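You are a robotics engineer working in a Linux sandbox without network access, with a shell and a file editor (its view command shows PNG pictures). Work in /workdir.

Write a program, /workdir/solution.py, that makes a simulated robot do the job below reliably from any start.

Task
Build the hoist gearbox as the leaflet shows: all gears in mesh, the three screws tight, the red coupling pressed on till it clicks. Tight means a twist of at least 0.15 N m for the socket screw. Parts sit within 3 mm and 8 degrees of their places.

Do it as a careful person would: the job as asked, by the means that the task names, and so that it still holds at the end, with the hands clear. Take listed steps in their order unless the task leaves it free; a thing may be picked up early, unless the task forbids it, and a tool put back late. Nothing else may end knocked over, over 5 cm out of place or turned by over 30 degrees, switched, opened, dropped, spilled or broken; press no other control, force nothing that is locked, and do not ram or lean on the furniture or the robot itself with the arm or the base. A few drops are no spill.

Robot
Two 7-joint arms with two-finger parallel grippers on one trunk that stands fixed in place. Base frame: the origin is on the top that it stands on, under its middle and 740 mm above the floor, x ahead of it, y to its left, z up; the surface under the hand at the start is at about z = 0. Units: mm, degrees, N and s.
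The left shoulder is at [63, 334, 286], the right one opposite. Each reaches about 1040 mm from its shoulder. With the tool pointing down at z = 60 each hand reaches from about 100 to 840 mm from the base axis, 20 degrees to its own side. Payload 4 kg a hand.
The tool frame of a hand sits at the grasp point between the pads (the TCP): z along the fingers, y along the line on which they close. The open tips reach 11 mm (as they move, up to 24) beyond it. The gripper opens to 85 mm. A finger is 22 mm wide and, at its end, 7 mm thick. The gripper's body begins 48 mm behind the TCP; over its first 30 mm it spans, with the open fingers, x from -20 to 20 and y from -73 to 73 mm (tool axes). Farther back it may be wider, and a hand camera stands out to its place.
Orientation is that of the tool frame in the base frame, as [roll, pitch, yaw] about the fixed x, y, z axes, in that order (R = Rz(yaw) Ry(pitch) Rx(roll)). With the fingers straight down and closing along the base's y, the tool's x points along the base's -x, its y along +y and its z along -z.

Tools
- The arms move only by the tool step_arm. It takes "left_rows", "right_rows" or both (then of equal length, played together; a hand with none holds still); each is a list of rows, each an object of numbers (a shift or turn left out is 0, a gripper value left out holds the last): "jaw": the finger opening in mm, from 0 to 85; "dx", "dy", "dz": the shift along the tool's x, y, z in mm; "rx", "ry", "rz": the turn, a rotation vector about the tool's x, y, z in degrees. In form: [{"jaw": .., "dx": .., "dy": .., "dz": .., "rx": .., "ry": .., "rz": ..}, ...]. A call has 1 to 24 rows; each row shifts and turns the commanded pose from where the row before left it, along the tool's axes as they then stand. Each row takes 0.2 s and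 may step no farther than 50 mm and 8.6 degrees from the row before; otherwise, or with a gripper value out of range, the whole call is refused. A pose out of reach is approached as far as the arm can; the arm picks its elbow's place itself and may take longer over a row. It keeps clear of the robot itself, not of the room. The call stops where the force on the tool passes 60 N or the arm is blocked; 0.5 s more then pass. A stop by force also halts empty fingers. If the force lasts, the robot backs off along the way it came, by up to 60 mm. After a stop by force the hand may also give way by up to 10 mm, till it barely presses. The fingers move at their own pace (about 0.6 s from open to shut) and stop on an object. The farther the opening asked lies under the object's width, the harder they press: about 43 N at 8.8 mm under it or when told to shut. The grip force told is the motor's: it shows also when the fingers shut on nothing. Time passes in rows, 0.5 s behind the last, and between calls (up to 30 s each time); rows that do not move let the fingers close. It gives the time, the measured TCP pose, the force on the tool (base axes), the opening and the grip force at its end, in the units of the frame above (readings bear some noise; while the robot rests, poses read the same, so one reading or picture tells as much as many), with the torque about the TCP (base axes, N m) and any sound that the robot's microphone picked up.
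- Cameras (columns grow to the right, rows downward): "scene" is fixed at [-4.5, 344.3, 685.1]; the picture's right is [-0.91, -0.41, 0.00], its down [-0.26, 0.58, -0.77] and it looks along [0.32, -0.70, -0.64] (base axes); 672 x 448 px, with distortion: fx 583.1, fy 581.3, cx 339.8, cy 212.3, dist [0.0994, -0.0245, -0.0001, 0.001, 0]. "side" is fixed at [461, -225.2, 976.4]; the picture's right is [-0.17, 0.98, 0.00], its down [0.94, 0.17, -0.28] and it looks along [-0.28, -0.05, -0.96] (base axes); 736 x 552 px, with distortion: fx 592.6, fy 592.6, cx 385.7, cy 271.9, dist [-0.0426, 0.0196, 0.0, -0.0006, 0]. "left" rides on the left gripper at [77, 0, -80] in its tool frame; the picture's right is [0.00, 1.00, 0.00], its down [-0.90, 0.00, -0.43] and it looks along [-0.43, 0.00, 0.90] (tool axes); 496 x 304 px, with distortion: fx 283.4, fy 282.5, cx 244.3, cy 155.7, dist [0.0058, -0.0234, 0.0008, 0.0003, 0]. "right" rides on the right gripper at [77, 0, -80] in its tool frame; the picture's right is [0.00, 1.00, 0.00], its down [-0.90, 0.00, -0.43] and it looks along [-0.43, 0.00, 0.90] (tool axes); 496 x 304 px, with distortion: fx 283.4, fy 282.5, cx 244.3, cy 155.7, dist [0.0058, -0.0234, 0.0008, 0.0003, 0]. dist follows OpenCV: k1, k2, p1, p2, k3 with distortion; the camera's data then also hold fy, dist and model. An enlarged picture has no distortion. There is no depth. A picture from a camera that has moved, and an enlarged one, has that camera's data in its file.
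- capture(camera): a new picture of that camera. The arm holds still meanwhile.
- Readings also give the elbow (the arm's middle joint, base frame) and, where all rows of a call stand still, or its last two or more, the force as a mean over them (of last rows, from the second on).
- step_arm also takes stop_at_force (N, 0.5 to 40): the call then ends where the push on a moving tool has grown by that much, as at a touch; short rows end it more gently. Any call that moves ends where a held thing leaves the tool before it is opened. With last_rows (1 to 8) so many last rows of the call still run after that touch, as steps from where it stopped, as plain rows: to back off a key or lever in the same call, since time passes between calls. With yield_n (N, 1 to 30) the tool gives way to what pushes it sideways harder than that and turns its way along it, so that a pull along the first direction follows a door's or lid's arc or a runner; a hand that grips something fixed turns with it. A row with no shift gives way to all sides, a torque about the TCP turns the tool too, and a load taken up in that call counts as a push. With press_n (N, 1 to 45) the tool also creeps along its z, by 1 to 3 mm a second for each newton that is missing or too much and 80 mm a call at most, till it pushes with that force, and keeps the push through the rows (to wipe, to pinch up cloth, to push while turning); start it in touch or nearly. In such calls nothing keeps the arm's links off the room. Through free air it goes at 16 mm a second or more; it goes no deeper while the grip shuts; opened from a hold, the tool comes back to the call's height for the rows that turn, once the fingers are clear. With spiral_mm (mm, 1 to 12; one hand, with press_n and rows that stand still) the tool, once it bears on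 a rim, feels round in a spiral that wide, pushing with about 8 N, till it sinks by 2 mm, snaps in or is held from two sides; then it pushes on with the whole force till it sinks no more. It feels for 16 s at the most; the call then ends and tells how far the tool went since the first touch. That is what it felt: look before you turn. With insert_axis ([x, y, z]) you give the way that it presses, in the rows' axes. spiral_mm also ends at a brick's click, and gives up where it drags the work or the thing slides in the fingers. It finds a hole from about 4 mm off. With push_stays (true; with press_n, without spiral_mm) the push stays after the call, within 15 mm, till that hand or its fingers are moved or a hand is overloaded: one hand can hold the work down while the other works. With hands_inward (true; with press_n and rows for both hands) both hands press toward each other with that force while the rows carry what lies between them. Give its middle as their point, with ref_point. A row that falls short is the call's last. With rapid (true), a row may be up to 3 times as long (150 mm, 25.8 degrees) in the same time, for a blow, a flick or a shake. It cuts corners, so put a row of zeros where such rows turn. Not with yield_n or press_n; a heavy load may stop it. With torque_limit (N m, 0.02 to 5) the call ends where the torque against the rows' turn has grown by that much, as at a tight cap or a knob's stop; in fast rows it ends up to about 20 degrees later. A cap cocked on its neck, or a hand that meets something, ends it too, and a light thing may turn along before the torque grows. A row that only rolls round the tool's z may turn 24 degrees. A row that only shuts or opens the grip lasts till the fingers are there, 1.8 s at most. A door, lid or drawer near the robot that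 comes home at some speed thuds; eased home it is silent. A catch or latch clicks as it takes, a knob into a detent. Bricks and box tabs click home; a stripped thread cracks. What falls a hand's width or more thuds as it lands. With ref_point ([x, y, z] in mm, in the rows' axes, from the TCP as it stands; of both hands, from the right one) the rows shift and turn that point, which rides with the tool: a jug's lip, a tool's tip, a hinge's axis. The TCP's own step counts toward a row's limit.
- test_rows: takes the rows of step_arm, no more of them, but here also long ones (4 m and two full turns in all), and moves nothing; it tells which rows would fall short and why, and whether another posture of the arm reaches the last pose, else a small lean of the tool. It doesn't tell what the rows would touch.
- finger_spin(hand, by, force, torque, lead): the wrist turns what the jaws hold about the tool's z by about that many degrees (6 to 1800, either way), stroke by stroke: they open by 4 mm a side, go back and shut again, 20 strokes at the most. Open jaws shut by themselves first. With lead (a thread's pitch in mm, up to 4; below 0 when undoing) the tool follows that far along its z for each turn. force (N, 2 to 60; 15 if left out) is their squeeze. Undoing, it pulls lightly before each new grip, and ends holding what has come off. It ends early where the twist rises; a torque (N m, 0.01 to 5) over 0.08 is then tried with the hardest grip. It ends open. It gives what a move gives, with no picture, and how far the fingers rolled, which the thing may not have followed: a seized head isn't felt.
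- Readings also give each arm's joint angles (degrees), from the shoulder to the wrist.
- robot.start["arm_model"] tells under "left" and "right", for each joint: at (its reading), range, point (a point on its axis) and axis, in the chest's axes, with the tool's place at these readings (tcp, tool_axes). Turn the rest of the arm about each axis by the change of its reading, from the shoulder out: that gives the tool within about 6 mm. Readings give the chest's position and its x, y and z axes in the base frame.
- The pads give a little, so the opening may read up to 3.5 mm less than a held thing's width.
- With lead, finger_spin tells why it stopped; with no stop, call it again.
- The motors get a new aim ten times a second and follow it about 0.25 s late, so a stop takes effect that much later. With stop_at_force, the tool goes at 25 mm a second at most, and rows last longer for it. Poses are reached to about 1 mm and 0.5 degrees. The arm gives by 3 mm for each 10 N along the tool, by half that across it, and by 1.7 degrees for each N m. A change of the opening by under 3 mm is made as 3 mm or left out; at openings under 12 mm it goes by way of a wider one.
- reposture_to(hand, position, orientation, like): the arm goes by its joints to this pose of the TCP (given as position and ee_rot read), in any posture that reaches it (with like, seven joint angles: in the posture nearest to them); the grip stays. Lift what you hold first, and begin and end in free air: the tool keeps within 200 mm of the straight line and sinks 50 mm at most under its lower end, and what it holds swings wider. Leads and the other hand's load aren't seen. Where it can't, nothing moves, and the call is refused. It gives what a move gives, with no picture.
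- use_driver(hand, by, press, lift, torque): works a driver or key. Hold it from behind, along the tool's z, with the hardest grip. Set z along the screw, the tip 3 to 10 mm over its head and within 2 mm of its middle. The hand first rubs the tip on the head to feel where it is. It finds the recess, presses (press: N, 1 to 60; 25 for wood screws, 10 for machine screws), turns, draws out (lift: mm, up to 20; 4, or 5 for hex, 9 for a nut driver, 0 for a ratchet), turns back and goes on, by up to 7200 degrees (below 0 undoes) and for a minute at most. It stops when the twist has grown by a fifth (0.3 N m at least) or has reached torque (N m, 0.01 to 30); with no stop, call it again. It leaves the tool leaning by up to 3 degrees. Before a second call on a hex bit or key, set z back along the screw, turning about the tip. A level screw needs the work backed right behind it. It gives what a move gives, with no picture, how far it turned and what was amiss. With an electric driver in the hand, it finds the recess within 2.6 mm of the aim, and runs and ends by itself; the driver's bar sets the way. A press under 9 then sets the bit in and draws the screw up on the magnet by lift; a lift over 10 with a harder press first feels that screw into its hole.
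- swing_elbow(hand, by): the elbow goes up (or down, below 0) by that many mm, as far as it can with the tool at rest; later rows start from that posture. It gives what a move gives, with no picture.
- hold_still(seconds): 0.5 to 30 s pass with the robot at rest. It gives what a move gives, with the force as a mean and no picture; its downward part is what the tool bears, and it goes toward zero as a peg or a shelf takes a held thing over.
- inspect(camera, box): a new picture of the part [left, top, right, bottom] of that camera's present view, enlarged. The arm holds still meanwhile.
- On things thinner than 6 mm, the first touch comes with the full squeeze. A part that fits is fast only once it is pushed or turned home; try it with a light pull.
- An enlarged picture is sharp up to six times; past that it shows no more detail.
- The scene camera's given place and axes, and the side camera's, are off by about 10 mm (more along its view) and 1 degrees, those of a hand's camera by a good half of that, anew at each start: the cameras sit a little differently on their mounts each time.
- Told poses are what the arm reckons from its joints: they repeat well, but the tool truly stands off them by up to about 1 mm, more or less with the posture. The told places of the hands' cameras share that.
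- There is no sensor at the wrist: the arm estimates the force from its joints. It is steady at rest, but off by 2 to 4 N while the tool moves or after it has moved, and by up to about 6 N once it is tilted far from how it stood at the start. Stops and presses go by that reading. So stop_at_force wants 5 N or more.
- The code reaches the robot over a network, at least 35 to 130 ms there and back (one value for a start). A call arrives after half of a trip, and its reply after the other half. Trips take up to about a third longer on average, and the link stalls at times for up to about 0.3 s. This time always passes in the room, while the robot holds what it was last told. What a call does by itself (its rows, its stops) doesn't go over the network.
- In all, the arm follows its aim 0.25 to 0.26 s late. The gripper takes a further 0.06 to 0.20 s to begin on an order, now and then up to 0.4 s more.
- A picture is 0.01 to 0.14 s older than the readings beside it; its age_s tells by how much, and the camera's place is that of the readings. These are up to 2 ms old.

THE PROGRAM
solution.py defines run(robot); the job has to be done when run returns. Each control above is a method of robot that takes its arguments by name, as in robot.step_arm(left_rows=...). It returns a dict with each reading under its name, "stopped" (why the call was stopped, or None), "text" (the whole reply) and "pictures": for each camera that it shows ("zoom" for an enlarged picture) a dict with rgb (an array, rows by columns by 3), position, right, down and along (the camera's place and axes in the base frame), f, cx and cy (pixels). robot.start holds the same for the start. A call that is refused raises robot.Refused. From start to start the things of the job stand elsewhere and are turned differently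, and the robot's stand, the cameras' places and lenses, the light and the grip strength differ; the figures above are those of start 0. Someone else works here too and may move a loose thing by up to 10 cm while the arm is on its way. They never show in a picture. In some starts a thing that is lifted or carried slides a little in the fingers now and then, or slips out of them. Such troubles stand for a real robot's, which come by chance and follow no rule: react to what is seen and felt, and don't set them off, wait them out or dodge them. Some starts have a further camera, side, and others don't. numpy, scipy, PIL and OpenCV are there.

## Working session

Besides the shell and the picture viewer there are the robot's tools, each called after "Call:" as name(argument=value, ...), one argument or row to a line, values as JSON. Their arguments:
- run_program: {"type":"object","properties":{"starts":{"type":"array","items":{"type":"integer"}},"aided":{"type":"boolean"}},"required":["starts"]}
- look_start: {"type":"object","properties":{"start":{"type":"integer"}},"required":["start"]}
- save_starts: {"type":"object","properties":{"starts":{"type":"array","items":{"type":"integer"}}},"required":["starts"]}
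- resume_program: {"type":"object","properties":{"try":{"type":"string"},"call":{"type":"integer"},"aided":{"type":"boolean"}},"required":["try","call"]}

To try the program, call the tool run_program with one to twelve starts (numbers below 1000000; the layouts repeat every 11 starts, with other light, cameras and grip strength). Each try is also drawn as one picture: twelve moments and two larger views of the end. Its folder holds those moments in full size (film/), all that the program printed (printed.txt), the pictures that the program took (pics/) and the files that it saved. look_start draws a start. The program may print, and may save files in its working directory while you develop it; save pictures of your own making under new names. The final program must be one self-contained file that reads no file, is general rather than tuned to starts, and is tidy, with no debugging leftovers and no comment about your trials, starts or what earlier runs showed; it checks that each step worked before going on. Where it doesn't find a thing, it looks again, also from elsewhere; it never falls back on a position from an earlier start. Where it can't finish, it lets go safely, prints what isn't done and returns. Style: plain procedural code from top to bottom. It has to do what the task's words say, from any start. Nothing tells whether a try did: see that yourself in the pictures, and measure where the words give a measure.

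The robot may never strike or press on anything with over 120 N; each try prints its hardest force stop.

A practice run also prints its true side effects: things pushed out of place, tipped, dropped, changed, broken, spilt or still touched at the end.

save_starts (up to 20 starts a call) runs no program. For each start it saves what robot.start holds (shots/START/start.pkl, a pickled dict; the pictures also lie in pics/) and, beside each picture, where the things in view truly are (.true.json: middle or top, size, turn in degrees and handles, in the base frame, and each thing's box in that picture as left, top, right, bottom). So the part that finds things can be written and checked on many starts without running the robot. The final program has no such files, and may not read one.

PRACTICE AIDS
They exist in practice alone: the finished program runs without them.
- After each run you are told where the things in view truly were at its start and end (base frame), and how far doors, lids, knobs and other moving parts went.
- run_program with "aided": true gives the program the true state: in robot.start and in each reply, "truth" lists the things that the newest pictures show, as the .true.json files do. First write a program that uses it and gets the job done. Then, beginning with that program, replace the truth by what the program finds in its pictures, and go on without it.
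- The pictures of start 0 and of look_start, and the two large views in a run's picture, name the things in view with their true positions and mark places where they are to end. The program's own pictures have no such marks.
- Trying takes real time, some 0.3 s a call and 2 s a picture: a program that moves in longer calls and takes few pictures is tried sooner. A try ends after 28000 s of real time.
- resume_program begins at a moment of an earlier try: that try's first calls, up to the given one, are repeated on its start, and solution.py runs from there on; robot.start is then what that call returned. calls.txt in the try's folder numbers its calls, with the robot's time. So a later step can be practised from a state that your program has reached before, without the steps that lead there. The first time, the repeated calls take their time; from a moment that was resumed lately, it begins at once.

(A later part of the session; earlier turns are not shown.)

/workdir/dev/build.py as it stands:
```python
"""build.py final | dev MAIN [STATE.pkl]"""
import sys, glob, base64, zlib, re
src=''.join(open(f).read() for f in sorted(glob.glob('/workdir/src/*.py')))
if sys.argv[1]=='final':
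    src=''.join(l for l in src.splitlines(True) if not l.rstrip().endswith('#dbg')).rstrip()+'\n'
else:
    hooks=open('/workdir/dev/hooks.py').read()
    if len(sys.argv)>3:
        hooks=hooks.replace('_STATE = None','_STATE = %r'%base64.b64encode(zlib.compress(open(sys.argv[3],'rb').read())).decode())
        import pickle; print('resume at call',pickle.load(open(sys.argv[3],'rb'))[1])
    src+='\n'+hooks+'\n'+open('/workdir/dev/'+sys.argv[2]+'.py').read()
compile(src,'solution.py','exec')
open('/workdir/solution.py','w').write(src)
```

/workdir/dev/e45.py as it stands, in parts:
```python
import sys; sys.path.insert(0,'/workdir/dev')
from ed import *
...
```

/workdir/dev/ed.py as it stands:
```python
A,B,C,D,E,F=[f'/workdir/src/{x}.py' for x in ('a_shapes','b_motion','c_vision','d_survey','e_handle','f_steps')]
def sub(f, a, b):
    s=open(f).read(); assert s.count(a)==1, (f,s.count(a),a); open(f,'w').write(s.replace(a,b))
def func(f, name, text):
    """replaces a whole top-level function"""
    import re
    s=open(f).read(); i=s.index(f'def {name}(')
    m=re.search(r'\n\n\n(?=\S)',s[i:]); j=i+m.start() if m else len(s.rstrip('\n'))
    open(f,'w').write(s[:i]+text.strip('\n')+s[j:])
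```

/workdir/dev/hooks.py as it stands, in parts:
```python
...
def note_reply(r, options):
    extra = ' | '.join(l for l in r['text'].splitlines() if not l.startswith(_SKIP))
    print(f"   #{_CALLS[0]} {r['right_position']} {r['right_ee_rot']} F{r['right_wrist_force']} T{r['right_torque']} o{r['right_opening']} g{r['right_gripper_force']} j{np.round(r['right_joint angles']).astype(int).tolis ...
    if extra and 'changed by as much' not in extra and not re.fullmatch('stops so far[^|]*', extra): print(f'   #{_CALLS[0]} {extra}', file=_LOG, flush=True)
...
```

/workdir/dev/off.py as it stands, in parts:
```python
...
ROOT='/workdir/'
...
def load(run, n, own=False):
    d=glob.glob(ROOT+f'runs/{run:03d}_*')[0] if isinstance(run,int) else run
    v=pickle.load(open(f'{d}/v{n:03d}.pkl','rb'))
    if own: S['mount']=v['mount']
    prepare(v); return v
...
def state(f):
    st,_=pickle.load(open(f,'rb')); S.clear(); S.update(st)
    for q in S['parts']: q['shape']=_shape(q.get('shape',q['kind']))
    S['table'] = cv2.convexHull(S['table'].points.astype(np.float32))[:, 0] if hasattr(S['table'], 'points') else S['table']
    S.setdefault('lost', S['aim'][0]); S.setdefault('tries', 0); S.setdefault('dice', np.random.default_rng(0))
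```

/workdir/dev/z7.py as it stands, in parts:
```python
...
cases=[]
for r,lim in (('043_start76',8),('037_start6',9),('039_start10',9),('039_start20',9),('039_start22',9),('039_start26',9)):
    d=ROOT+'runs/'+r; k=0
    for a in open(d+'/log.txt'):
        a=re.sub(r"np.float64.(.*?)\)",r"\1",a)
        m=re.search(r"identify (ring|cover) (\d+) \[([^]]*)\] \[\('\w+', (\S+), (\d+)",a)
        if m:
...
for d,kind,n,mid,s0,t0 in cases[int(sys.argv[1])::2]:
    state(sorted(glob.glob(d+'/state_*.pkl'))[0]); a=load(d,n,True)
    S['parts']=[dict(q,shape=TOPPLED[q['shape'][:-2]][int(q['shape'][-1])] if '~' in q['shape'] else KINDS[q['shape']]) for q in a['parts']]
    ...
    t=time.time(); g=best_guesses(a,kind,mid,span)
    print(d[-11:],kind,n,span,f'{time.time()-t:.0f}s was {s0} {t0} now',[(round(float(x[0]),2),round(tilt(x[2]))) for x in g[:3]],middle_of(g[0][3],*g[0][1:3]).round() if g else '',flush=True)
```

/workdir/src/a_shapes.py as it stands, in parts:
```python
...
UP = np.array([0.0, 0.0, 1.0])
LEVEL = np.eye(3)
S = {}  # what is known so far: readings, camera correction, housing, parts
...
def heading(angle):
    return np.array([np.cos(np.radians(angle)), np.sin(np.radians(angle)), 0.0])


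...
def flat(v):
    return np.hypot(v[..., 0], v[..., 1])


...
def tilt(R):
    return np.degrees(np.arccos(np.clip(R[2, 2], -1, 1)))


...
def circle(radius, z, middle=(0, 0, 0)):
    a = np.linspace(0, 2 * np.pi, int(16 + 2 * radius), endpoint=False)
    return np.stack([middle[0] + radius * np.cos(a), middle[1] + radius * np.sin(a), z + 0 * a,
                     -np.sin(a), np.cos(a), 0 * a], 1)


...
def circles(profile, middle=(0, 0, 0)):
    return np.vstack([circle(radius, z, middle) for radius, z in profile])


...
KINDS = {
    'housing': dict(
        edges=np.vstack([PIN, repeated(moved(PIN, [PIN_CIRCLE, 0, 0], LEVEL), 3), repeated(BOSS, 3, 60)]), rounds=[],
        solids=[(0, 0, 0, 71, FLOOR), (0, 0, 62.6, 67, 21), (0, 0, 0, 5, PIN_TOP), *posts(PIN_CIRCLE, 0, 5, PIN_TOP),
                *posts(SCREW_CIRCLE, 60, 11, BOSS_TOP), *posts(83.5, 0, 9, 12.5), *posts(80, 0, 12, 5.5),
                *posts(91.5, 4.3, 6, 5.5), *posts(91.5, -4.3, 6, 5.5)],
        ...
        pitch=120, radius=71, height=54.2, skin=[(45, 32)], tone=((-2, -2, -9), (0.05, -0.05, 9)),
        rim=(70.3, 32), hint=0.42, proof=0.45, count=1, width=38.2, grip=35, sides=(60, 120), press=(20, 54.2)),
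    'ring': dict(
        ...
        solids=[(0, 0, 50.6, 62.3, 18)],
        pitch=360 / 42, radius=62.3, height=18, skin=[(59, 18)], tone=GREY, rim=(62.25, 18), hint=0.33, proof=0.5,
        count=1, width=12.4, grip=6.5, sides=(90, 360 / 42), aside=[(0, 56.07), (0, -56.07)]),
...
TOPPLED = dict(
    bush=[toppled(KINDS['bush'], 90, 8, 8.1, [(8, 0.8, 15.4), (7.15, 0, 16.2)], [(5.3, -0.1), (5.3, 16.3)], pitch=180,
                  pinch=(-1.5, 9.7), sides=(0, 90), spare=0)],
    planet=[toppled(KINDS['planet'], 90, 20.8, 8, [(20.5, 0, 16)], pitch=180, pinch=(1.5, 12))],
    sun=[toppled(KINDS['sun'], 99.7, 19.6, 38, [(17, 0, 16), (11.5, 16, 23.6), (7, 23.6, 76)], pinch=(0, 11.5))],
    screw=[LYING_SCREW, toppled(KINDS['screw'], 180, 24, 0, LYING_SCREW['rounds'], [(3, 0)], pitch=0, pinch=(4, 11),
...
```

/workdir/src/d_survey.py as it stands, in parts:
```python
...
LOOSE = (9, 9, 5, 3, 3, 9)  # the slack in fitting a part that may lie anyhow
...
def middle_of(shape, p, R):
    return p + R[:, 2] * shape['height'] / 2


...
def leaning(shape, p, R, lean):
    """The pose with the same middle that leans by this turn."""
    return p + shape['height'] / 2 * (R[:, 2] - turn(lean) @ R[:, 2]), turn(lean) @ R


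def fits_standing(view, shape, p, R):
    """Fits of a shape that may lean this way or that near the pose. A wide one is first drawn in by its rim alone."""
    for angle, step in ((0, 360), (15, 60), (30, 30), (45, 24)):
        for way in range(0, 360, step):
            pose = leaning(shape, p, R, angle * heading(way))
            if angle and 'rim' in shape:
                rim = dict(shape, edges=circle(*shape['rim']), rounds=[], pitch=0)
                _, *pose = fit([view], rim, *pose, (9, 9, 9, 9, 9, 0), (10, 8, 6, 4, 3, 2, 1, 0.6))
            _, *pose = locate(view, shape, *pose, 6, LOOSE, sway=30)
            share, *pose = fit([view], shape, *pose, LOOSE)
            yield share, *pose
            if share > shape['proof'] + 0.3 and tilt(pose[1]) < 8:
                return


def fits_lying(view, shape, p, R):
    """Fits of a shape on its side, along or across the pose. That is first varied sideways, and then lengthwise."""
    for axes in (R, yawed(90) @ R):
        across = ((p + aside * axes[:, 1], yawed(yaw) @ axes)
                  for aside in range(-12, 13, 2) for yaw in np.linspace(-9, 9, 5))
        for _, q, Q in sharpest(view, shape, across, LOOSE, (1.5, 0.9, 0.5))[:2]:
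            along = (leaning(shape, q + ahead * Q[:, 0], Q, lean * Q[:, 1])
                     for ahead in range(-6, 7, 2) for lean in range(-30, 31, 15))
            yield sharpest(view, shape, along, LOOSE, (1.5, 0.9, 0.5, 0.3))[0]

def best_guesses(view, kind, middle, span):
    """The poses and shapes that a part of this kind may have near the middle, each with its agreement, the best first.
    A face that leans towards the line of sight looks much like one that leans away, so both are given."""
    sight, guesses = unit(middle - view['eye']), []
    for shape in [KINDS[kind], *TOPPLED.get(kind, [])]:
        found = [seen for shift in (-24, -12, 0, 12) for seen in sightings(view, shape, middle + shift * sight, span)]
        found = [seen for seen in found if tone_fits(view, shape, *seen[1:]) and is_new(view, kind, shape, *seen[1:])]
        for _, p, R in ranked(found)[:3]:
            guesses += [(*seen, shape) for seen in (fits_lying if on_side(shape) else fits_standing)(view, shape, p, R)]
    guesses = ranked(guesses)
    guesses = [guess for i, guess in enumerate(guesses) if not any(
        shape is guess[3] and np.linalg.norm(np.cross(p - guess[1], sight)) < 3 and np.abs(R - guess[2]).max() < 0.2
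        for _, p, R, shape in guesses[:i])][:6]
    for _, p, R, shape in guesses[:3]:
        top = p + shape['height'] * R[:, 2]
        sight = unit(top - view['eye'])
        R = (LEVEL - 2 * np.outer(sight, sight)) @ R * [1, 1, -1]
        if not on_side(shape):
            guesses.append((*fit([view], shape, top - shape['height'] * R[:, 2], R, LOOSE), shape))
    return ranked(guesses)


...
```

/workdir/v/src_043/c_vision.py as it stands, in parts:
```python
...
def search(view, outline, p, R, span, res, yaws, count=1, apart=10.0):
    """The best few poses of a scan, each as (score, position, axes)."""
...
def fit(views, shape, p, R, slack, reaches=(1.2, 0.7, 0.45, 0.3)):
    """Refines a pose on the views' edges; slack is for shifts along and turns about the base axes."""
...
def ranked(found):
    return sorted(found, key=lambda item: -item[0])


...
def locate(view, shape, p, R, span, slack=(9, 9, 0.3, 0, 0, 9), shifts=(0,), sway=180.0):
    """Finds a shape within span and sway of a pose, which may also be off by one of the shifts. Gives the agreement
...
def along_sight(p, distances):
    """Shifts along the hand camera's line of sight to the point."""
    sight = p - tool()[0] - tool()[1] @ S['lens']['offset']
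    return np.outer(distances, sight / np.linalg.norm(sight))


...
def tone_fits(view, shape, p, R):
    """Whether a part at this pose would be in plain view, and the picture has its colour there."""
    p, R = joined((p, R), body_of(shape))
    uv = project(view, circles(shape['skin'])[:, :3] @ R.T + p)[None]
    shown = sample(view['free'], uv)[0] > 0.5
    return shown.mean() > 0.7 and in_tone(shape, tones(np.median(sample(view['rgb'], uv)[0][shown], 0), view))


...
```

View /workdir/v/m.png

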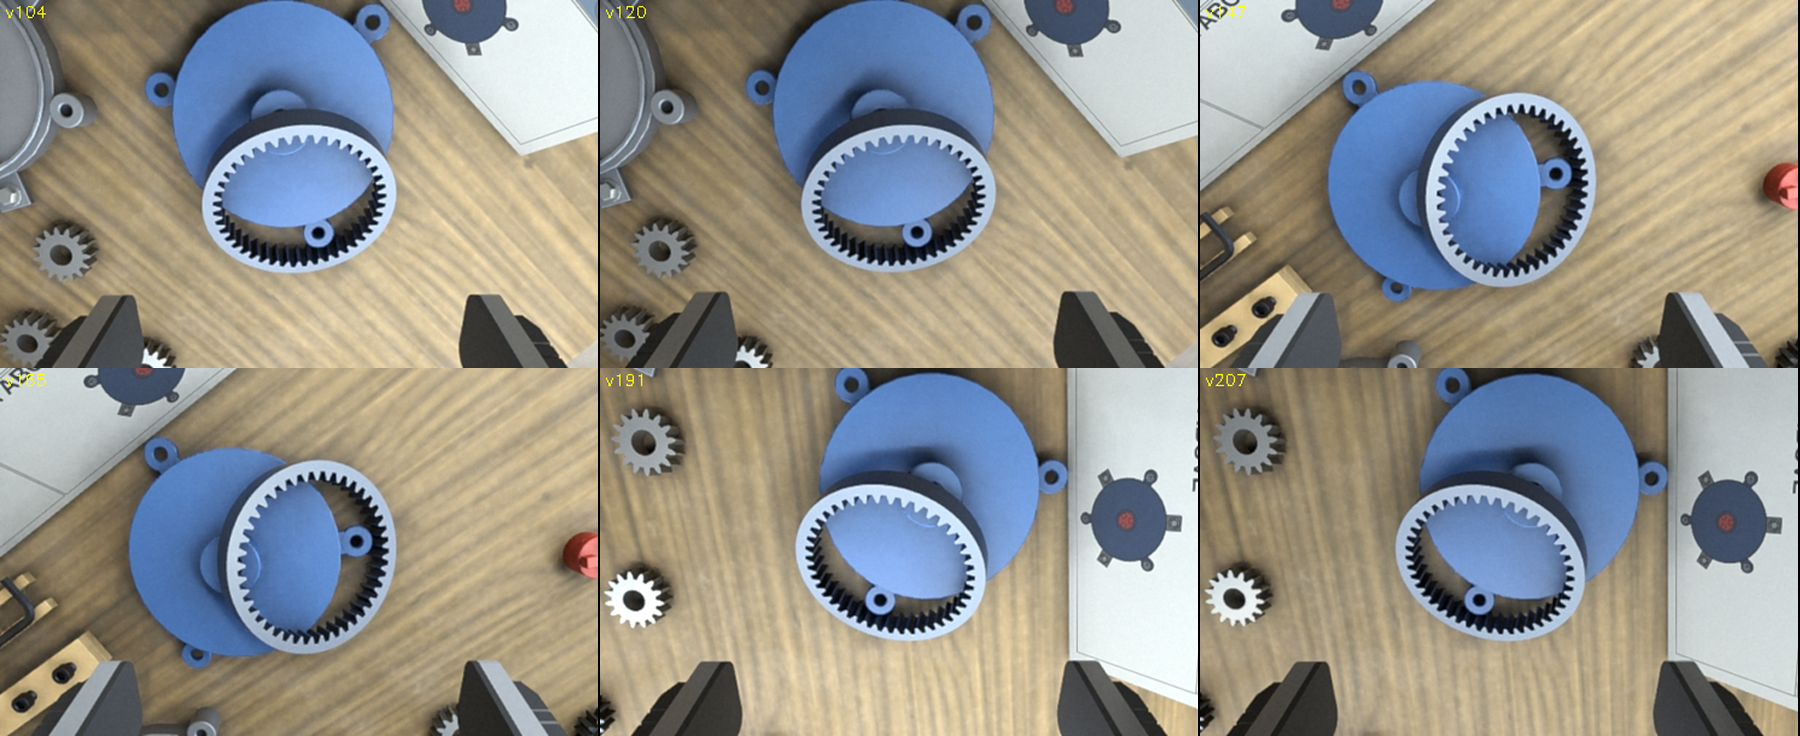

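```bash
cd /workdir; cat > dev/e46.py <<'EOF'
import sys; sys.path.insert(0,'/workdir/dev')
from ed import *
func(D,'fits_standing','''
def fits_standing(view, shape, p, R):
    """Fits of a shape that may lean this way or that near the pose."""
    for angle, step in ((0, 360), (15, 60), (30, 30), (45, 24)):
        for way in range(0, 360, step):
            _, *pose = locate(view, shape, *leaning(shape, p, R, angle * heading(way)), 6, LOOSE, sway=30)
            share, *pose = fit([view], shape, *pose, LOOSE)
            yield share, *pose
            if share > shape['proof'] + 0.3 and tilt(pose[1]) < 8:
                return


def fits_by_rim(view, shape, middle, span):
    """Fits of a wide part that may lean steeply, from a scan for its round rim at all leans."""
    rim, found = dict(shape, edges=circles(shape['rim']), rounds=[], pitch=0), []
    for angle, shift in itertools.product(range(9, 55, 9), along_sight(middle, range(-36, 13, 12))):
        for way in np.arange(0, 360, 540 / angle):
            pose = leaning(shape, middle + shift - shape['height'] / 2 * UP, LEVEL, angle * heading(way))
            found += search(view, rim['edges'], *pose, span, 2.5, [0])
    found = (pose for _, *pose in ranked(found) if tone_fits(view, shape, *pose))
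    for pose in itertools.islice(found, 24):
        _, *pose = fit([view], dict(rim, edges=circle(*shape['rim'][0])), *pose, [9] * 6, (5, 4, 3, 2, 1, 0.6))
        yield fit([view], shape, *locate(view, shape, *pose, 3, LOOSE)[1:], LOOSE)
''')
sub(D,"""    guesses = ranked(guesses)
    guesses = [guess""","""        if 'rim' in shape:
            guesses += [(*seen, shape) for seen in fits_by_rim(view, shape, middle, span)]
    guesses = ranked(guesses)
    guesses = [guess""")
sub(A,"rim=(70.3, 32), ","rim=[(70.3, 32)], ")
sub(A,"rim=(62.25, 18), ","rim=[(62.25, 18), (54, 18)], ")
EOF
python3 dev/e46.py; sed -n '/^def fits_standing/,/^def fits_lying/p' v/src_043/d_survey.py
cat > dev/z8.py <<'EOF'
from off import *
cases=[]
for r,lim in (('043_start76',30),('037_start6',9),('039_start10',9),('039_start20',9),('039_start22',9),('039_start26',9)):
    d=ROOT+'runs/'+r; k=0
    for a in open(d+'/log.txt'):
        a=re.sub(r"np.float64.(.*?)\)",r"\1",a)
        m=re.search(r"identify (ring|cover) (\d+) \[([^]]*)\] \[\('\w+', (\S+), (\d+)",a)
        if m:
            mid=np.array(m.group(3).split(),float)
            if r=='043_start76' and flat(mid-[362,-311,0])>15: continue
            if float(m.group(4))>0.7 and int(m.group(5))<4: continue
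            k+=1
            if k<=lim: cases.append((d,m.group(1),int(m.group(2)),mid,m.group(4),m.group(5)))
for d,kind,n,mid,s0,t0 in cases[int(sys.argv[1])::2]:
    state(sorted(glob.glob(d+'/state_*.pkl'))[0]); a=load(d,n,True)
    S['reading']['right_position']=a['tool'][0]; S['reading']['right_ee_rot']=Rotation.from_matrix(a['tool'][1]).as_euler('xyz',degrees=True)
    S['parts']=[dict(q,shape=TOPPLED[q['shape'][:-2]][int(q['shape'][-1])] if '~' in q['shape'] else KINDS[q['shape']]) for q in a['parts']]
    span=(85 if flat(mid-S['housing']['p'])<1 else 60) if abs(mid[2]-28)<.01 or abs(mid[2]-50)<.01 else 22
    t=time.time(); g0=list(fits_by_rim(a,KINDS[kind],mid,span)); g=ranked(g0)
    print(d[-11:],kind,n,span,f'{time.time()-t:.0f}s was {s0} {t0} now',[(round(float(x[0]),2),round(tilt(x[2]))) for x in g[:2]],middle_of(KINDS[kind],*g[0][1:3]).round() if g else '',[i for i,x in enumerate(g0) if x[0]>0.6],flush=True)
EOF
cd dev; (timeout 560 python3 z8.py 0 > /tmp/a0 2>&1 &); timeout 560 python3 z8.py 1 > /tmp/a1 2>&1; sleep 10; cat /tmp/a0 /tmp/a1 | sort
```

```text
def fits_standing(view, shape, p, R):
    """Fits of a shape that may lean this way or that near the pose."""
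    for angle, step in ((0, 360), (15, 60), (30, 30), (45, 24)):
        for way in range(0, 360, step):
            _, *pose = locate(view, shape, *leaning(shape, p, R, angle * heading(way)), 6, LOOSE, sway=30)
            share, *pose = fit([view], shape, *pose, LOOSE)
            yield share, *pose
            if share > shape['proof'] + 0.3 and tilt(pose[1]) < 8:
                return


def fits_lying(view, shape, p, R):
/037_start6 cover 151 85 15s was 0.73 33 now [(0.72, 33), (0.71, 33)] [ 291. -128.   62.] [1, 10, 11, 12, 15, 18, 19, 21, 22]
039_start10 ring 116 22 3s was 0.97 19 now [(0.29, 18), (0.28, 24)] [ 284. -143.   31.] []
039_start20 ring 107 85 4s was 0.4 19 now [(0.83, 14), (0.83, 14)] [ 239. -120.   29.] [5, 13, 14]
039_start20 ring 108 22 3s was 0.36 24 now [(0.41, 1), (0.41, 1)] [256. -81.  38.] []
039_start20 ring 110 22 3s was 0.21 46 now [(0.2, 52), (0.2, 40)] [ 194. -115.   70.] []
039_start20 ring 111 22 4s was 0.07 46 now [(0.1, 40), (0.09, 49)] [ 348. -648.   26.] []
039_start20 ring 120 85 4s was 0.4 19 now [(0.84, 14), (0.83, 14)] [ 239. -119.   29.] [14, 16, 17, 20]
039_start20 ring 121 22 3s was 0.17 46 now [(0.18, 55), (0.18, 18)] [ 202. -134.   45.] []
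039_start20 ring 122 22 3s was 0.1 31 now [(0.11, 78), (0.11, 73)] [ 251. -586.    1.] []
039_start20 ring 142 85 4s was 0.37 12 now [(0.88, 14), (0.88, 14)] [ 239. -119.   29.] [4, 8]
039_start20 ring 143 22 3s was 0.33 16 now [(0.4, 30), (0.33, 24)] [267. -89.  37.] []
039_start22 cover 144 85 17s was 0.82 33 now [(0.82, 33), (0.82, 33)] [ 277. -139.   60.] [0, 1, 2, 3, 16, 18]
039_start22 cover 145 22 41s was 0.53 30 now [(0.8, 33), (0.8, 33)] [ 277. -139.   60.] [1, 2, 3, 6, 16, 17]
039_start26 cover 148 85 18s was 0.81 33 now [(0.81, 33), (0.81, 33)] [ 286. -134.   61.] [0, 4, 5, 7, 10, 17, 18]
039_start26 cover 151 22 39s was 0.26 44 now [(0.29, 47), (0.29, 41)] [272. -81.  59.] []
039_start26 ring 78 60 4s was 0.23 45 now [(0.99, 17), (0.99, 17)] [ 264. -148.   25.] [0, 5, 7, 9, 10, 18, 19, 21]
039_start26 ring 79 22 3s was 0.97 17 now [(0.97, 17), (0.97, 17)] [ 264. -148.   26.] [0, 1, 10, 18, 19, 20, 22]
043_start76 ring 104 60 4s was 0.34 15 now [(1.0, 29), (1.0, 29)] [ 362. -311.   36.] [0, 8, 21]
043_start76 ring 120 60 4s was 0.34 17 now [(1.0, 29), (1.0, 29)] [ 362. -311.   36.] [0, 7, 16, 17]
043_start76 ring 147 60 4s was 0.42 8 now [(1.0, 28), (1.0, 28)] [ 362. -310.   36.] [2, 5, 16]
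043_start76 ring 148 22 3s was 0.39 16 now [(1.0, 29), (1.0, 29)] [ 362. -310.   36.] [6, 9, 12, 14, 15, 19, 22]
043_start76 ring 165 60 4s was 0.42 15 now [(1.0, 29), (1.0, 29)] [ 362. -310.   36.] [2, 7, 18, 21]
043_start76 ring 191 60 4s was 0.33 1 now [(1.0, 29), (1.0, 29)] [ 362. -310.   36.] [0, 9, 20, 23]
043_start76 ring 207 60 4s was 0.36 16 now [(1.0, 29), (1.0, 29)] [ 362. -311.   36.] [0, 8, 21, 23]
043_start76 ring 208 22 3s was 0.31 32 now [(1.0, 29), (1.0, 29)] [ 362. -311.   36.] [14, 16, 20]
043_start76 ring 237 60 4s was 0.44 10 now [(1.0, 28), (1.0, 28)] [ 362. -310.   36.] [1, 2, 4, 5, 6, 7, 13, 16, 17, 19, 20, 21, 22]
043_start76 ring 238 22 3s was 0.19 30 now [(1.0, 28), (1.0, 28)] [ 362. -310.   36.] [1, 2, 5, 9, 10, 11, 12, 16, 18, 20, 22, 23]
043_start76 ring 254 60 4s was 0.44 13 now [(1.0, 28), (1.0, 28)] [ 362. -310.   36.] [1, 2, 4, 5, 7, 9, 11, 13, 14, 15, 17, 21, 22]
043_start76 ring 280 60 4s was 0.25 45 now [(1.0, 29), (1.0, 29)] [ 362. -311.   36.] [1, 12, 18]
043_start76 ring 296 60 4s was 0.21 45 now [(1.0, 29), (1.0, 29)] [ 362. -310.   36.] [0, 11, 20, 22]
043_start76 ring 319 60 4s was 0.32 16 now [(1.0, 29), (1.0, 29)] [ 362. -311.   36.] [0, 9, 18]
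043_start76 ring 333 60 4s was 0.35 16 now [(1.0, 29), (1.0, 29)] [ 362. -311.   36.] [0, 8, 20, 23]
043_start76 ring 334 22 3s was 0.34 30 now [(1.0, 29), (1.0, 29)] [ 362. -311.   36.] [17, 18, 21]
043_start76 ring 335 22 4s was 0.26 3 now [(1.0, 29), (1.0, 29)] [ 362. -311.   36.] [2, 6, 9, 10]
043_start76 ring 359 60 4s was 0.41 16 now [(1.0, 28), (1.0, 29)] [ 362. -310.   36.] [2, 7, 20]
043_start76 ring 360 22 4s was 0.4 16 now [(1.0, 29), (1.0, 29)] [ 362. -310.   36.] [1, 7, 12, 15, 16, 17, 19]
043_start76 ring 376 60 4s was 0.41 6 now [(1.0, 29), (1.0, 29)] [ 362. -310.   36.] [0, 5, 23]
043_start76 ring 402 60 4s was 0.35 13 now [(1.0, 29), (1.0, 29)] [ 362. -311.   36.] [0, 9, 16, 23]
043_start76 ring 418 60 4s was 0.34 36 now [(1.0, 29), (1.0, 29)] [ 362. -311.   36.] [0, 7, 8, 16, 23]
```

```bash
cd /workdir; python3 - <<'EOF'
import sys; sys.path.insert(0,'/workdir/dev')
from ed import *
sub(D,"along_sight(middle, range(-36, 13, 12))","along_sight(middle, range(-36, 25, 12))")
sub(D,"itertools.islice(found, 24)","itertools.islice(found, 30)")
EOF
python3 dev/build.py dev t_all runs/043_start76/state_drop390.5.pkl
```

```text
resume at call 242
```

Call:
resume_program(
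  try="043_start76",
  call=242,
)

```text
start 76: the program ran to its end; ended at 3701 s after 905 calls; force stops 0; side effects: gb planet0 on the floor; picture: runs/044_start76/film.png
truly, at the start (base frame, mm): bronze bush middle [262.0, -236.0, 8.0], turned -71.0 degrees; bronze bush middle [235.0, -284.0, 8.0], turned -80.0 degrees; bronze bush middle [260.0, -327.0, 8.0], turned -88.0 degrees; bronze bush middle [220.0, -380.0, 8.0], turned -100.0 degrees; planet gear middle [208.0, -218.0, 8.0], turned -73.0 degrees; planet gear middle [131.0, -242.0, 8.0], turned -57.0 degrees; planet gear middle [174.0, -323.0, 8.0], turned -59.0 degrees; sun gear shaft middle [109.0, -415.0, 38.0], turned -123.0 degrees; ring gear middle [360.0, -448.0, 9.0], turned -91.0 degrees; gearbox cover middle [384.0, -280.0, 27.0], turned -30.0 degrees; socket screw middle [395.0, -35.0, 22.0], turned -90.0 degrees; socket screw middle [395.0, -75.0, 22.0], turned -90.0 degrees; socket screw middle [395.0, -115.0, 22.0], turned -90.0 degrees; drive coupling middle [245.0, -471.0, 15.0], turned -54.0 degrees; hex key middle [455.0, -75.0, 13.0], turned -90.0 degrees; leaflet middle [584.0, -195.0, 133.0], turned -90.0 degrees
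truly, at the end (base frame, mm): bronze bush middle [255.0, -90.0, 24.0], turned -8.0 degrees; bronze bush middle [238.0, -60.0, 24.0], turned 33.0 degrees; bronze bush middle [289.0, -90.0, 24.0], turned -81.0 degrees; bronze bush middle [238.0, -119.0, 24.0], turned -79.0 degrees; planet gear middle [-508.0, 5308.0, -719.0], turned 98.0 degrees; planet gear middle [131.0, -242.0, 8.0], turned -57.0 degrees; planet gear middle [174.0, -323.0, 8.0], turned -59.0 degrees; sun gear shaft middle [109.0, -415.0, 38.0], turned -123.0 degrees; ring gear middle [256.0, -89.0, 25.0], turned -14.0 degrees; gearbox cover middle [385.0, -278.0, 27.0], turned -29.0 degrees; socket screw middle [395.0, -35.0, 22.0], turned -90.0 degrees; socket screw middle [395.0, -75.0, 22.0], turned -90.0 degrees; socket screw middle [395.0, -115.0, 22.0], turned -90.0 degrees; drive coupling middle [245.0, -471.0, 15.0], turned -54.0 degrees; leaflet middle [584.0, -195.0, 133.0], turned -90.0 degrees; hex key middle [455.0, -75.0, 13.0], turned -90.0 degrees
Stopped: a planet was not found. Not fitted: planet, sun, cover, screw, coupling
4085 1794
```

```bash
cd /workdir; sed 's/np.float64//g' runs/044_start76/log.txt | cut -c1-200 | head -70; ls runs/044_start76/film
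```

```text
[246 t393] examine planet 1 1.00 [ 174.59 -323.04   -0.31] -11.31 True
[247 t393] examine planet 2 0.99 [ 207.98 -217.95   -0.21] -0.82 True
[248 t393] examine planet 3 0.99 [ 131.29 -242.18   -0.26] -9.13 True
[249 t393] examine coupling 4 0.53 [ 245.48 -471.17   -0.2 ] -55.55 True
[250 t393] examine sun 5 0.90 [ 110.03 -415.09   -0.26] -2.93 True
[257 t408] examine screw 9 0.24 [ 210.7  -213.77   10.02] -0.00 True
[258 t408] examine screw 10 0.23 [ 137.21 -237.82   10.01] 0.00 True
[269 t435] examine cover 14 0.70 [ 391.48 -267.41   -0.18] 0.82 True
[270 t435] examine screw 15 0.81 [395.37 -74.61  10.08] -0.00 True
[271 t435] examine screw 16 0.75 [395.35 -34.64  10.05] 0.00 True
[272 t435] examine screw 17 0.69 [ 395.38 -114.91   10.04] -0.00 True
[278 t446] identify ring 20 [ 368.5 -305.1   28. ] [('ring', 1.0, 29), ('ring', 0.52, 48), ('ring', 0.44, 22), ('ring', 0.4, 41)]
[280 t457] identify ring 21 [ 362.03 -310.55   36.03] [('ring', 1.0, 29), ('ring', 0.46, 48), ('ring', 0.38, 23), ('ring', 0.36, 42)]
[282 t469] measured ring 22 1.00 [ 364.13 -306.75   29.57] -2.38 29.06
[284 t477] examine ring 23 0.91 [ 363.78 -307.38   28.81] -2.02 True
[287 t482] grip ring lean 3.60 twist 38.23 off [0.19 0.26 0.21] [0.41 0.21 0.12] 12.00
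[291 t492] push 8 False [ 356.59 -443.82   -0.21] [-3.1, -0.1, -0.5]
[296 t500] examine ring 24 0.99 [ 356.23 -443.44   -0.26] -30.22 True
[299 t504] grip ring lean 0.00 twist 1.98 off [0.24 0.24 0.04] [ 0.24  0.24 -0.16] 12.00
[302 t510] in hand ring 25 0.24 [-0.11 -1.44  0.  ] [-0.01  0.01  2.51]
[302 t510] RETRY it has slid in the fingers
[307 t524] push 8 True [ 356.18 -444.35   -8.37] [-1.4, -2.4, -2.7]
[313 t530] examine cover 27 0.78 [ 390.7  -267.4     0.22] 0.81 True
[314 t530] examine planet 28 1.00 [ 174.3  -323.28   -0.24] -11.22 True
[315 t530] examine planet 29 0.97 [ 131.14 -242.45   -0.22] -9.23 True
[316 t530] examine coupling 30 0.67 [ 245.28 -471.34   -0.17] -54.49 True
[317 t530] examine sun 31 0.88 [ 109.77 -415.46   -0.27] -2.94 True
[323 t539] examine planet 34 0.98 [ 207.71 -217.51   -0.23] -0.85 True
[326 t542] examine screw 36 0.28 [ 209.69 -212.99   10.  ] 0.00 True
[327 t542] examine screw 37 0.29 [ 137.51 -238.09   10.01] -0.00 True
[341 t578] examine screw 41 0.69 [ 395.38 -115.     10.03] -0.00 True
[342 t578] examine screw 42 0.83 [395.37 -74.73  10.1 ] 0.00 True
[343 t578] examine screw 43 0.76 [395.29 -34.63  10.05] 0.00 True
[346 t581] examine ring 45 0.99 [ 357.73 -444.4    -0.95] -5.36 True
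[348 t583] identify ring 46 [ 357.73 -444.4     8.05] [('ring', 1.0, 0), ('ring', 0.58, 9), ('ring', 0.53, 26), ('ring', 0.45, 13)]
[350 t593] measured ring 47 1.02 [ 357.41 -444.49   -0.66] -5.31 0.00
[352 t600] examine ring 48 0.98 [ 356.7  -443.72   -0.41] -5.27 True
[355 t605] grip ring lean 0.00 twist -4.18 off [ 0.06  0.46 -0.72] [-0.06  0.3  -0.52] 12.00
[358 t611] in hand ring 49 0.90 [0.51 0.43 0.49] [-0.34  0.28  0.55]
[361 t616] over [-0.03  0.01  0.19] [-0.11 -0.09  0.18]
[362 t617] push 8 False [255.48 -89.94  15.88] [-0.2, -0.1, -3.7]
[365 t620] seated ring 50 0.86 [ 0.02  0.32 -0.91] [ 0.13  0.26 76.22]
[365 t620] CHECKPOINT ring1 call 365
[368 t623] examine planet 51 1.00 [ 207.36 -218.52   -0.33] -0.91 True
[371 t628] grip planet lean 20.00 twist 3.91 off [ 0.33  0.17 -0.88] [ 0.21  0.32 -0.84] 41.60
[375 t639] push 8 False [ 321.03 -399.7    -0.22] [-0.8, -1.3, 5.3]
[381 t646] examine planet 52 0.99 [ 321.23 -399.64   -0.37] -60.07 True
[384 t651] grip planet lean 0.00 twist -3.14 off [-0.42  0.41 -0.  ] [-0.39  0.51 -0.2 ] 41.60
   #386 stopped in row 17 (right hand): the held thing left the tool; the commanded pose is now the measured one
[386 t656] RETRY it slipped out of the fingers
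[386 t656] DROPPED planet [ 298.  -167.8   96. ]
[386 t656] CHECKPOINT drop655.9 call 386
   #387 heard: thud, thud
   #388 heard: thud
[393 t667] examine planet 54 1.00 [ 174.93 -322.59   -0.26] -11.32 True
[394 t667] examine planet 55 1.00 [ 131.49 -241.8    -0.32] -9.19 True
[395 t667] examine sun 56 0.19 [ 135.56 -243.39   -0.02] -5.88 False
[396 t667] examine sun 57 0.25 [ 250.   -125.48   -0.  ] 4.25 True
[397 t667] examine sun 58 0.17 [ 204.74 -285.95    0.03] 5.89 True
[400 t674] examine coupling 60 0.73 [ 245.13 -470.79   -0.01] -53.72 True
[401 t674] examine sun 61 0.86 [ 108.82 -415.2    -0.12] -2.69 True
[406 t683] examine screw 64 0.29 [ 137.42 -237.73   10.  ] 0.00 True
[417 t712] examine cover 68 0.79 [ 391.2  -267.46   -0.31] 0.73 True
[418 t712] examine screw 69 0.78 [395.13 -74.81  10.08] 0.00 True
[419 t712] examine screw 70 0.75 [ 395.14 -115.     10.03] -0.00 True
[420 t712] examine screw 71 0.83 [395.11 -34.72  10.05] 0.00 True
[426 t724] identify planet 74 [ 297.4 -167.7   28. ] [('planet~0', 0.48, 1), ('planet~0', 0.48, 31), ('planet~0', 0.46, 30), ('planet~0', 0.43, 31)]
[428 t743] identify planet 75 [ 233.63 -145.77   45.42] [('planet~0', 0.53, 1), ('planet~0', 0.37, 35), ('planet~0', 0.32, 1), ('planet~0', 0.3, 37)]
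[430 t764] measured planet~0 76 0.26 [ 216.68 -142.93    6.36] -35.77 19.92
[432 t770] identify planet 77 [ 289.58 -147.58   53.28] [('planet~0', 0.38, 5), ('planet~0', 0.36, 31), ('planet', 0.34, 3), ('planet', 0.34, 27)]
00_0s.png
01_86s.png
02_174s.png
03_283s.png
04_550s.png
05_878s.png
06_1231s.png
07_1704s.png
08_2380s.png
09_2812s.png
10_3309s.png
11_3701s.png
```

View /workdir/runs/044_start76/film.png

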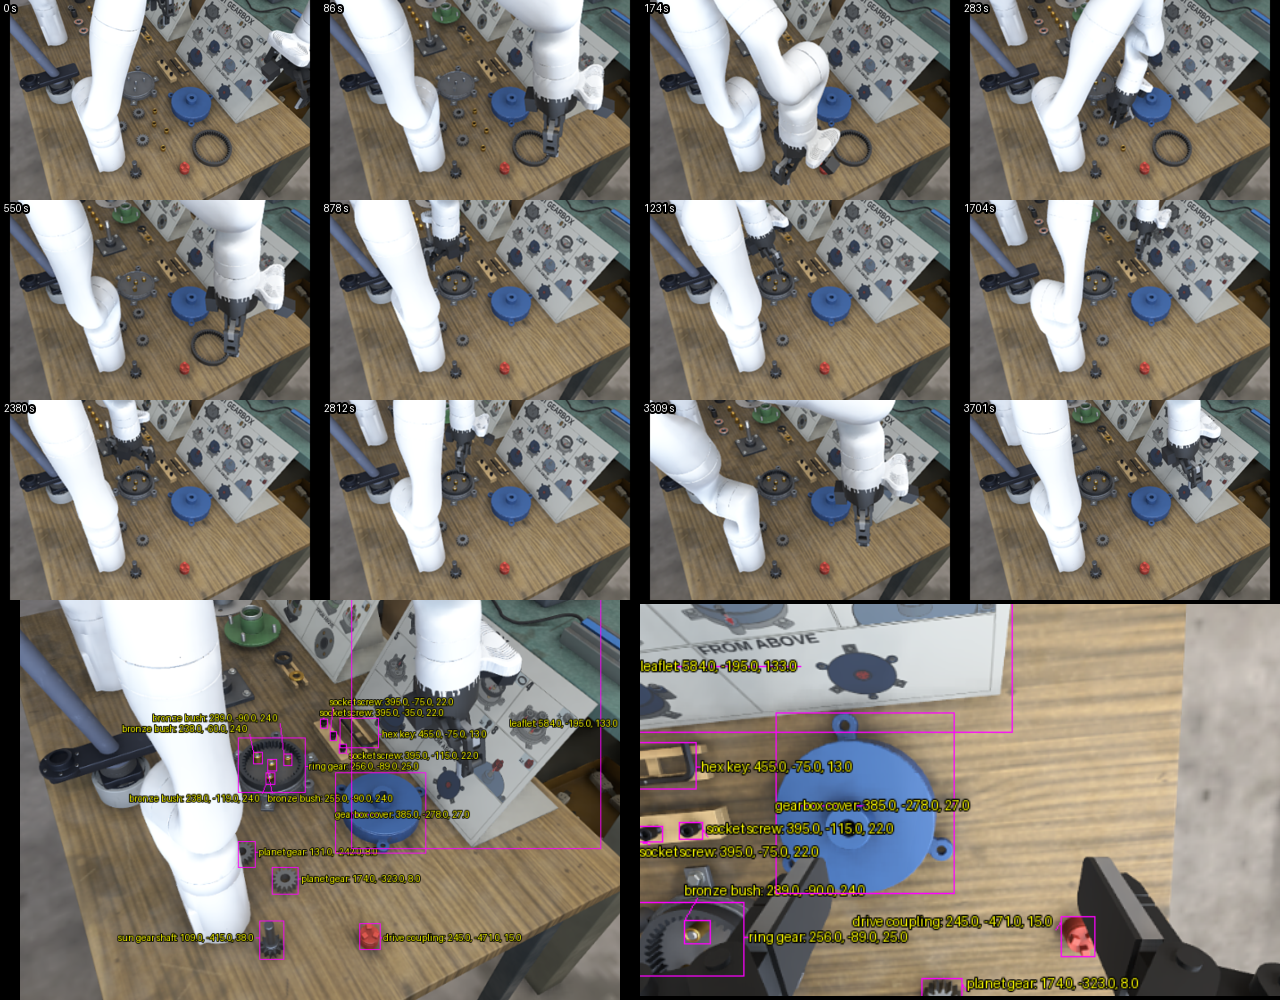

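```bash
cd /workdir; python3 - <<'EOF'
import glob,re
for d in sorted(glob.glob('runs/0[2-4]*')):
    try: L=open(d+'/log.txt').read().splitlines()
    except: continue
    n=0;r=0;out=[]
    for l in L:
        if 'RETRY' in l: r+=1
        if 'was not found' in l: n+=1
        if 'CHECKPOINT' in l and 'drop' not in l:
            if n or r>3: out.append(('ok',n,r))
            n=r=0
    if n or r>3: out.append(('FAIL',n,r))
    drops=sum('DROPPED' in l for l in L)
    if out: print(d,out,drops)
EOF
for r in 036 038 040 042 043; do for d in runs/${r}_*; do echo -n "$(basename $d):$(grep DROPPED $d/log.txt | awk '{printf "%s@%d,",$4,$NF}') "; done; echo; done
```

```text
runs/022_start1 [('FAIL', 0, 7)] 0
runs/022_start10 [('FAIL', 0, 7)] 0
runs/022_start5 [('FAIL', 0, 7)] 0
runs/022_start7 [('FAIL', 0, 7)] 0
runs/024_start1 [('FAIL', 0, 7)] 3
runs/024_start23 [('FAIL', 0, 7)] 1
runs/024_start24 [('ok', 0, 6)] 0
runs/024_start25 [('FAIL', 0, 7)] 2
runs/024_start6 [('FAIL', 0, 7)] 0
runs/024_start9 [('FAIL', 0, 7)] 0
runs/025_start1 [('FAIL', 0, 7)] 1
runs/025_start25 [('FAIL', 0, 7)] 1
runs/025_start9 [('FAIL', 0, 8)] 0
runs/027_start27 [('ok', 0, 9)] 0
runs/027_start35 [('ok', 0, 7), ('FAIL', 0, 7)] 0
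runs/027_start36 [('ok', 0, 6)] 0
runs/027_start40 [('FAIL', 0, 6)] 0
runs/030_start27 [('FAIL', 0, 7)] 0
runs/034_start43 [('FAIL', 0, 8)] 2
runs/037_start4 [('FAIL', 6, 10)] 1
runs/038_start4 [('ok', 4, 4)] 0
runs/039_start10 [('FAIL', 7, 9)] 3
runs/039_start20 [('ok', 1, 2)] 3
runs/039_start21 [('FAIL', 8, 9)] 2
runs/039_start24 [('ok', 0, 5)] 3
runs/040_start58 [('FAIL', 0, 9)] 0
runs/042_start60 [('FAIL', 0, 9)] 0
runs/042_start62 [('ok', 0, 4)] 0
runs/042_start71 [('ok', 0, 4)] 0
runs/043_start76 [('FAIL', 8, 9)] 1
runs/044_start76 [('FAIL', 7, 9)] 1
036_start43: 
038_start4: 
040_start23: 040_start49:planet@45,coupling@54, 040_start50: 040_start51: 040_start52: 040_start53:bush@90,planet@92, 040_start54:ring@96, 040_start55: 040_start56: 040_start57: 040_start58: 040_start59: 
042_start60: 042_start61: 042_start62: 042_start63:bush@95,bush@98,sun@116, 042_start64: 042_start65: 042_start66: 042_start67:screw@98,coupling@99, 042_start68:ring@0, 042_start69: 042_start70:bush@95, 042_start71: 
043_start60: 043_start62: 043_start71: 043_start72: 043_start73: 043_start74:bush@92, 043_start75: 043_start76:ring@96, 043_start77: 043_start78:planet@104, 043_start79: 043_start80: 
```

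```bash
cd /workdir; cp -r src v/src_045; python3 dev/build.py dev t_all; awk 'length>120' src/*.py | grep -v '#dbg'
```

```text
        pitch=360 / 42, radius=62.3, height=18, skin=[(59, 18)], tone=GREY, rim=[(62.25, 18), (54, 18)], hint=0.33, proof=0.5,
```

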